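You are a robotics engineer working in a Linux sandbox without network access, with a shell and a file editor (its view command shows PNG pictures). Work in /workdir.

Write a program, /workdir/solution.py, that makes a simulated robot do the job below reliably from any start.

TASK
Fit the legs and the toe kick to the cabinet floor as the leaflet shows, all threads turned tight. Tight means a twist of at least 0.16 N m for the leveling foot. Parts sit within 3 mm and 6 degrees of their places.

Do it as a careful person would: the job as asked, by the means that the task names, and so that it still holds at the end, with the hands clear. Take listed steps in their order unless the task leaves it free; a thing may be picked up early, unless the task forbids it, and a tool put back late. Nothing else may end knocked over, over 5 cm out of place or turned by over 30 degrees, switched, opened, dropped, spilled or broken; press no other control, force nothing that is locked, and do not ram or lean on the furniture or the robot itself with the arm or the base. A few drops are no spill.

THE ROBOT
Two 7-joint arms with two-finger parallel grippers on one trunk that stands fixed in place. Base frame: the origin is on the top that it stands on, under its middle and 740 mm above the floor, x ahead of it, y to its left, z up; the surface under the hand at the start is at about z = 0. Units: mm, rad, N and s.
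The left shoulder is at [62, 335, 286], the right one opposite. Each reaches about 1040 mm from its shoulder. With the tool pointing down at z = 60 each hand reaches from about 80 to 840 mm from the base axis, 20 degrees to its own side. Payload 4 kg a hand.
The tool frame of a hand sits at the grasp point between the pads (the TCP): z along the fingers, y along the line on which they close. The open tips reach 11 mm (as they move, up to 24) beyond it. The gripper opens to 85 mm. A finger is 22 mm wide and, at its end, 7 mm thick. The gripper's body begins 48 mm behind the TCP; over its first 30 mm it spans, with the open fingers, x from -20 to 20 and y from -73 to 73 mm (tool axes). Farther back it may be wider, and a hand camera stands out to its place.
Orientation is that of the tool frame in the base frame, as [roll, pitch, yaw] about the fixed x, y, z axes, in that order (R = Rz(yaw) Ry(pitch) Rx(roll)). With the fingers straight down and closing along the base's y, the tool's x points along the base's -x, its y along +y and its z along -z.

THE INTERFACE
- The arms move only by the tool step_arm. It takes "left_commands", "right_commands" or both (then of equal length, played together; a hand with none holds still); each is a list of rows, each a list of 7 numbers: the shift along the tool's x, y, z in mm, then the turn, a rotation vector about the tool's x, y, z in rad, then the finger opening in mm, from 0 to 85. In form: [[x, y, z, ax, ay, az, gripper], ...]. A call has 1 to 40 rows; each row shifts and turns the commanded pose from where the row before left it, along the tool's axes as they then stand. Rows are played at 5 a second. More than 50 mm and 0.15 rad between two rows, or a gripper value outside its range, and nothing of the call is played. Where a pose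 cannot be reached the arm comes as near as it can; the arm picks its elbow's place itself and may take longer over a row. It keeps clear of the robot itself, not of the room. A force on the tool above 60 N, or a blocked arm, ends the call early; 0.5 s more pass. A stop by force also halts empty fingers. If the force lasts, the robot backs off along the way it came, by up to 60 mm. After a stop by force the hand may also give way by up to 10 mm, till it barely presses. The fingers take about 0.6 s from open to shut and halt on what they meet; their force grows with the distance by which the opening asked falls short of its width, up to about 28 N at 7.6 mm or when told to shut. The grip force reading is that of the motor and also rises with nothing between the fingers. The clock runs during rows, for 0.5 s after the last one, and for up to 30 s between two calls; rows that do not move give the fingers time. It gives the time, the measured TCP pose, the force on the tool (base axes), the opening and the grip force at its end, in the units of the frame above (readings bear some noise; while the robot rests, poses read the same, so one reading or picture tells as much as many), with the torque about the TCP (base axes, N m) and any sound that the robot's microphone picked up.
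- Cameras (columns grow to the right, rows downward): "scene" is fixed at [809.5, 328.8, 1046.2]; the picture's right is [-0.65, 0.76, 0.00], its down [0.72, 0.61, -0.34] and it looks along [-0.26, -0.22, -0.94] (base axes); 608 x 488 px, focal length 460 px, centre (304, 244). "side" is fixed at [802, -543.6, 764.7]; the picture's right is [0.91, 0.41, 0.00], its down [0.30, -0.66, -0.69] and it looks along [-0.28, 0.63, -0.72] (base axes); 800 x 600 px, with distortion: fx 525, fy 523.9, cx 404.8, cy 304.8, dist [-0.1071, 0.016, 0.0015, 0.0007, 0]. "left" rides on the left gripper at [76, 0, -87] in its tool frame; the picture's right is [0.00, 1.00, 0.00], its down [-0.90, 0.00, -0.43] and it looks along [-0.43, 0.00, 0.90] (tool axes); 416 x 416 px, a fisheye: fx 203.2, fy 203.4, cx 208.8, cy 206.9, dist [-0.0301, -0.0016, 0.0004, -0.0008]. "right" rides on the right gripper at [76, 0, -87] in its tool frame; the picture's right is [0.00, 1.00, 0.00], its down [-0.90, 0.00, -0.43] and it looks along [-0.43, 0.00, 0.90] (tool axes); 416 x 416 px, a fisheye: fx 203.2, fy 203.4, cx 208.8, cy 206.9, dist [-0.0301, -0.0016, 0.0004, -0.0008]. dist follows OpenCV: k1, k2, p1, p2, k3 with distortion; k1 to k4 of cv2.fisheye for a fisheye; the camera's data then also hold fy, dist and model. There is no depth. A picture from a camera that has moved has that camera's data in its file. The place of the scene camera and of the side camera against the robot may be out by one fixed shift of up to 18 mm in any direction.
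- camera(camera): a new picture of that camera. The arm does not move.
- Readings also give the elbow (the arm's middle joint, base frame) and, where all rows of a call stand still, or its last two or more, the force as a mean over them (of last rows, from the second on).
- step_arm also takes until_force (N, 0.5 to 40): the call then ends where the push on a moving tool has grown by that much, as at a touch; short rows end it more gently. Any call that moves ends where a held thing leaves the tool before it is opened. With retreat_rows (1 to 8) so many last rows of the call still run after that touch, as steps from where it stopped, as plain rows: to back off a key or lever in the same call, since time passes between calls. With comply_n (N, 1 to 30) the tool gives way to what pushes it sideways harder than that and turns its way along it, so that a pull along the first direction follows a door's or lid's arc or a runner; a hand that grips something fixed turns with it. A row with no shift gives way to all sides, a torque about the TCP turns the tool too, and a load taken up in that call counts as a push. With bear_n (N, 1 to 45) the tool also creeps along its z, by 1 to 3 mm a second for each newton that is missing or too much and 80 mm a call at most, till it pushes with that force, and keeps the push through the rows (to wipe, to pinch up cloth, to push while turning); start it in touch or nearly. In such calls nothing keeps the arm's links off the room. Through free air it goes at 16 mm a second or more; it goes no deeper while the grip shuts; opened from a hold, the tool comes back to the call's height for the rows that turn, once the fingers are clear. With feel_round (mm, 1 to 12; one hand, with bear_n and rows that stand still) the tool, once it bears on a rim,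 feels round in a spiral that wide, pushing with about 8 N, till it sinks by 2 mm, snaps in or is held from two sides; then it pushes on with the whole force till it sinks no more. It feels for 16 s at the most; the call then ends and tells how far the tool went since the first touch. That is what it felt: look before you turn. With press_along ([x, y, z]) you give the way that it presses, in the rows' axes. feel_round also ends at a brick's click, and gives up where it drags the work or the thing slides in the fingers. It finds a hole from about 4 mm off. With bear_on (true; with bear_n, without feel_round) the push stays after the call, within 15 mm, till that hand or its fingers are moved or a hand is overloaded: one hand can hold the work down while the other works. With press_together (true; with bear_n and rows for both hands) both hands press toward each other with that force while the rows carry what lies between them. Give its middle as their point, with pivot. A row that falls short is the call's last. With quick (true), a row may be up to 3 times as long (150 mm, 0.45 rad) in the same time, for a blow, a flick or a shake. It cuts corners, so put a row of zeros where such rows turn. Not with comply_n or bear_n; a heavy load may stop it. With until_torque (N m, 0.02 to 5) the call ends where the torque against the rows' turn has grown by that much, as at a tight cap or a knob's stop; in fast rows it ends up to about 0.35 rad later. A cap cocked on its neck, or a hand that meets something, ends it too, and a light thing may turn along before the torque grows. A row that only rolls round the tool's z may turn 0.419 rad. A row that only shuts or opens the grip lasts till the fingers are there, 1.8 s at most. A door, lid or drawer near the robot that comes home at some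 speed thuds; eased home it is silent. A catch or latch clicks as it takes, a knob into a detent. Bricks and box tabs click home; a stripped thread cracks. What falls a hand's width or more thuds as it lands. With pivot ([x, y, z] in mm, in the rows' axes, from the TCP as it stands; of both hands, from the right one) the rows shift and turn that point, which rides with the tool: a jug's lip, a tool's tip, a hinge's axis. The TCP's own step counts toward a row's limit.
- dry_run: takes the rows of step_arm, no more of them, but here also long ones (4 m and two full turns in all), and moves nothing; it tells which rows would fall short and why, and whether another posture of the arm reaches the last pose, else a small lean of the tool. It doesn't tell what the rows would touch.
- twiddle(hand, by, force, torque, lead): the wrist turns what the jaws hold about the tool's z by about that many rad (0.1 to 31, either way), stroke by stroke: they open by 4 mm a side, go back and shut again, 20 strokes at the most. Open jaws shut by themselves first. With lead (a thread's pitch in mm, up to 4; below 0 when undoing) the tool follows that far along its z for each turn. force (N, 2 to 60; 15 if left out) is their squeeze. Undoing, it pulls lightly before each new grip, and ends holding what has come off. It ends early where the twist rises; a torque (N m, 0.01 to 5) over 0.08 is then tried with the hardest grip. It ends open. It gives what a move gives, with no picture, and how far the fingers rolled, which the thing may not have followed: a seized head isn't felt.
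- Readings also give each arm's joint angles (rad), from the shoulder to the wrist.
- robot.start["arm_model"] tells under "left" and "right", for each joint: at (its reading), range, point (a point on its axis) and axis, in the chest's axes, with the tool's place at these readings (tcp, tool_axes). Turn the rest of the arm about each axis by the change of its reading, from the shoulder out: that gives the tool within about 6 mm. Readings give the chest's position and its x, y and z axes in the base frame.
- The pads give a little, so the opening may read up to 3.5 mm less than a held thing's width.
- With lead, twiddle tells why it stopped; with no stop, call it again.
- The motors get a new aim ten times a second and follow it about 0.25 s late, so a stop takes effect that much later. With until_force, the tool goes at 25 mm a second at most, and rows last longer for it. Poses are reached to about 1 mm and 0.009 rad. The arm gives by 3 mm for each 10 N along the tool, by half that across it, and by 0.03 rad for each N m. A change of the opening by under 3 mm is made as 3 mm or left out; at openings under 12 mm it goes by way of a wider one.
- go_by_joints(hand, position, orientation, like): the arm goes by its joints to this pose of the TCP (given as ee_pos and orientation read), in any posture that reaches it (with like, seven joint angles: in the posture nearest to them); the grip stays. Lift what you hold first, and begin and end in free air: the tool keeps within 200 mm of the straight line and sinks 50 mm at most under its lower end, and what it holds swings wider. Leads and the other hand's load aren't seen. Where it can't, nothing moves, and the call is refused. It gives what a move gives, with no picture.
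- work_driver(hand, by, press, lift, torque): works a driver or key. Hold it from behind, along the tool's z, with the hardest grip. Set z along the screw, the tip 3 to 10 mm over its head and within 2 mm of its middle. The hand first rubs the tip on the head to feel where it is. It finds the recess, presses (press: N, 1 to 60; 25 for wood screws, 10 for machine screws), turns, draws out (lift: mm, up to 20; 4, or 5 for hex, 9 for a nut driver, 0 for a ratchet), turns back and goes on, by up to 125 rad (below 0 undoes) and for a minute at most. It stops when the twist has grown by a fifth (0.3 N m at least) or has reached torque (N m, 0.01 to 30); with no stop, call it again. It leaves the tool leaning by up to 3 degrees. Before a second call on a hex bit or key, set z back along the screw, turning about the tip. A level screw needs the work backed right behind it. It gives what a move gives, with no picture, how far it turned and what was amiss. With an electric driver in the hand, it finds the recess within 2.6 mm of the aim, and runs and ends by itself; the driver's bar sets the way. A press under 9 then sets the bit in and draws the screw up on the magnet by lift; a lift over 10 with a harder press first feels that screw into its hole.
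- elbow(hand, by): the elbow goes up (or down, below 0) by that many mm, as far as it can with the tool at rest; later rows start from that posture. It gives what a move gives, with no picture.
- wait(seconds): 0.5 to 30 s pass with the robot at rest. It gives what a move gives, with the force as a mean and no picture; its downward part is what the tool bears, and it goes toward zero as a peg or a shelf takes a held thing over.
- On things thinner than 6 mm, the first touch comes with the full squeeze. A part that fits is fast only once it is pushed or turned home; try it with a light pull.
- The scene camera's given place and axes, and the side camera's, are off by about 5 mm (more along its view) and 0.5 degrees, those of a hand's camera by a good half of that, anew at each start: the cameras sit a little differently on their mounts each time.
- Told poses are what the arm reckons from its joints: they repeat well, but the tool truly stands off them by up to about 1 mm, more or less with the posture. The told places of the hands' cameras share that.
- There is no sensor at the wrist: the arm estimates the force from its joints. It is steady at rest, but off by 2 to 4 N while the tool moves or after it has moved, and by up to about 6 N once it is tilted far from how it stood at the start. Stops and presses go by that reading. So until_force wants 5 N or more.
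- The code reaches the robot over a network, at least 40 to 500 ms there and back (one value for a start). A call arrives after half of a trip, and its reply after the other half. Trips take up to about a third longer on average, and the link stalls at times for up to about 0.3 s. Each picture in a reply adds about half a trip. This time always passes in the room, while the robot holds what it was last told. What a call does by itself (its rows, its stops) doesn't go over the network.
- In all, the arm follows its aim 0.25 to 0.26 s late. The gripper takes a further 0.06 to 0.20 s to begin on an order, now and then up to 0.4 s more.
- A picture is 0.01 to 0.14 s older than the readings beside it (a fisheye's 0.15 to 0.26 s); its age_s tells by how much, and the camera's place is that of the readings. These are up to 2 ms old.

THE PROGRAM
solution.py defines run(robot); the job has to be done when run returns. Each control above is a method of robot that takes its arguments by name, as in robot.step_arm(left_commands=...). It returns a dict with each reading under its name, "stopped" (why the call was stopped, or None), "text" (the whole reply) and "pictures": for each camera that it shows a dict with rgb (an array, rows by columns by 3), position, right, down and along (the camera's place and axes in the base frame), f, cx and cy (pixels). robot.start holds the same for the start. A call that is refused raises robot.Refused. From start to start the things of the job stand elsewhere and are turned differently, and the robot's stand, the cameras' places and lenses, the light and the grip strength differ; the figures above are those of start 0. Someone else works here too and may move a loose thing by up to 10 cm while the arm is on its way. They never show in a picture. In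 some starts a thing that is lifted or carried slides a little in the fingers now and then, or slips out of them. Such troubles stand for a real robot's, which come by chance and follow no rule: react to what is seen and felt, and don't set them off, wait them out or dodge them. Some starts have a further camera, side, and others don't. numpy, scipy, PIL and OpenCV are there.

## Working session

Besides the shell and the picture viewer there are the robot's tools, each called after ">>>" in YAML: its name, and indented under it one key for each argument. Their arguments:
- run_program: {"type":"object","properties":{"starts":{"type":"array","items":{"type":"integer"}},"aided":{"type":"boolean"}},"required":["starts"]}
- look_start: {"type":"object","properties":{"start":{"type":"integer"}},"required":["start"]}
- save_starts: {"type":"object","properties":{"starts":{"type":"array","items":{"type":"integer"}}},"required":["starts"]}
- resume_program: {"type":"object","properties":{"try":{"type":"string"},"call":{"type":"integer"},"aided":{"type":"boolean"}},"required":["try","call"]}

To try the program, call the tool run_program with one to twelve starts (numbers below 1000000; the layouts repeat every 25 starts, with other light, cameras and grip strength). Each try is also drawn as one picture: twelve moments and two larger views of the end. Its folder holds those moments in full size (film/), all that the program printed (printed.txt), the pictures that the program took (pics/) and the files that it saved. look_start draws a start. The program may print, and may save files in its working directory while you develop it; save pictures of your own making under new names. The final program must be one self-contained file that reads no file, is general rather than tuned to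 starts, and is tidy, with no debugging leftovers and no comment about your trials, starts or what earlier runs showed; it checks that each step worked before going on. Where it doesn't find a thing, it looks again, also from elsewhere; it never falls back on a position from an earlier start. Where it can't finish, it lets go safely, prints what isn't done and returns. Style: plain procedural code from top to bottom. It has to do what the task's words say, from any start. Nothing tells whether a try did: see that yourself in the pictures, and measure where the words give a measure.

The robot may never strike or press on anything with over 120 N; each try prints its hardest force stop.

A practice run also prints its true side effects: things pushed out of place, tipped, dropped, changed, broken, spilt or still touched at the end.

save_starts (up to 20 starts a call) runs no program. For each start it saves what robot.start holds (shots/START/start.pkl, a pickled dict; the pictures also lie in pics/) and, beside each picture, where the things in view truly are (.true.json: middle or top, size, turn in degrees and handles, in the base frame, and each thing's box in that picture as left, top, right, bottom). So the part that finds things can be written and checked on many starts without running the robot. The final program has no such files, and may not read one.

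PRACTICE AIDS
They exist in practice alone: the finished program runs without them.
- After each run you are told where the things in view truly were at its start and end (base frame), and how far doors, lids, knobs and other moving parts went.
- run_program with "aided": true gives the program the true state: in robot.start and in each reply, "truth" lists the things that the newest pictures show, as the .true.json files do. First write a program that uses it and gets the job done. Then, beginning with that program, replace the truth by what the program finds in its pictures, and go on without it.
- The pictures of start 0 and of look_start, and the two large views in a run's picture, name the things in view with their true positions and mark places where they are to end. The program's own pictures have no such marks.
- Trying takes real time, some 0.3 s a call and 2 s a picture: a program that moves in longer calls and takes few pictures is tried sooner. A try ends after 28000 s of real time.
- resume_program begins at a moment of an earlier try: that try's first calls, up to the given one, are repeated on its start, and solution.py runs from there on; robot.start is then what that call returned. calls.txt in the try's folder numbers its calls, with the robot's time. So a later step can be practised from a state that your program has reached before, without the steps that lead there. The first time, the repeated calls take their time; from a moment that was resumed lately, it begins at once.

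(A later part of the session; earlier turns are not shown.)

View /workdir/v.png

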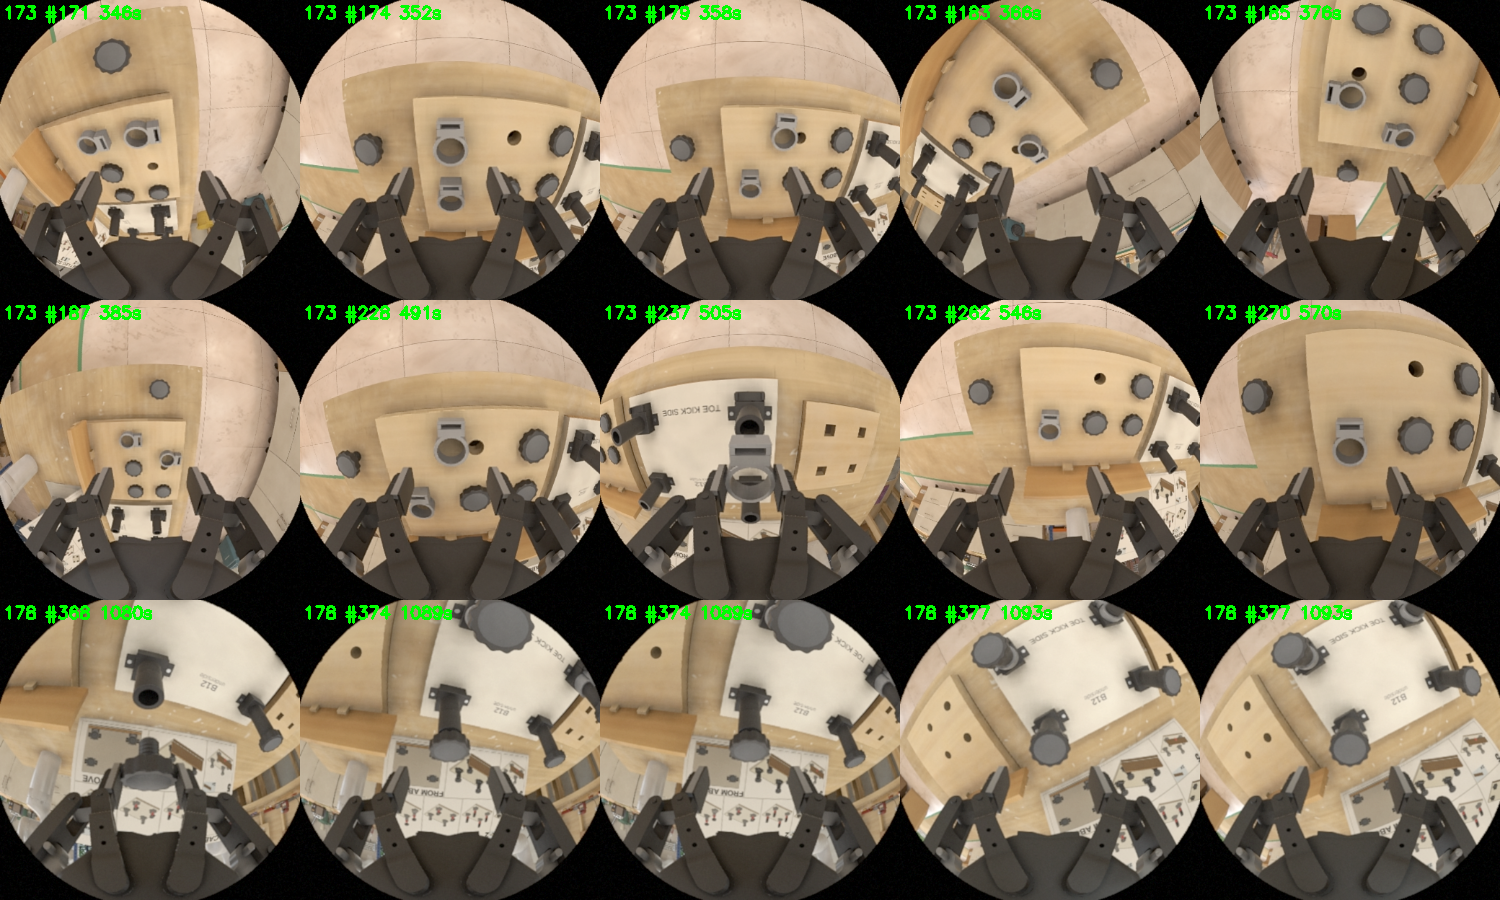

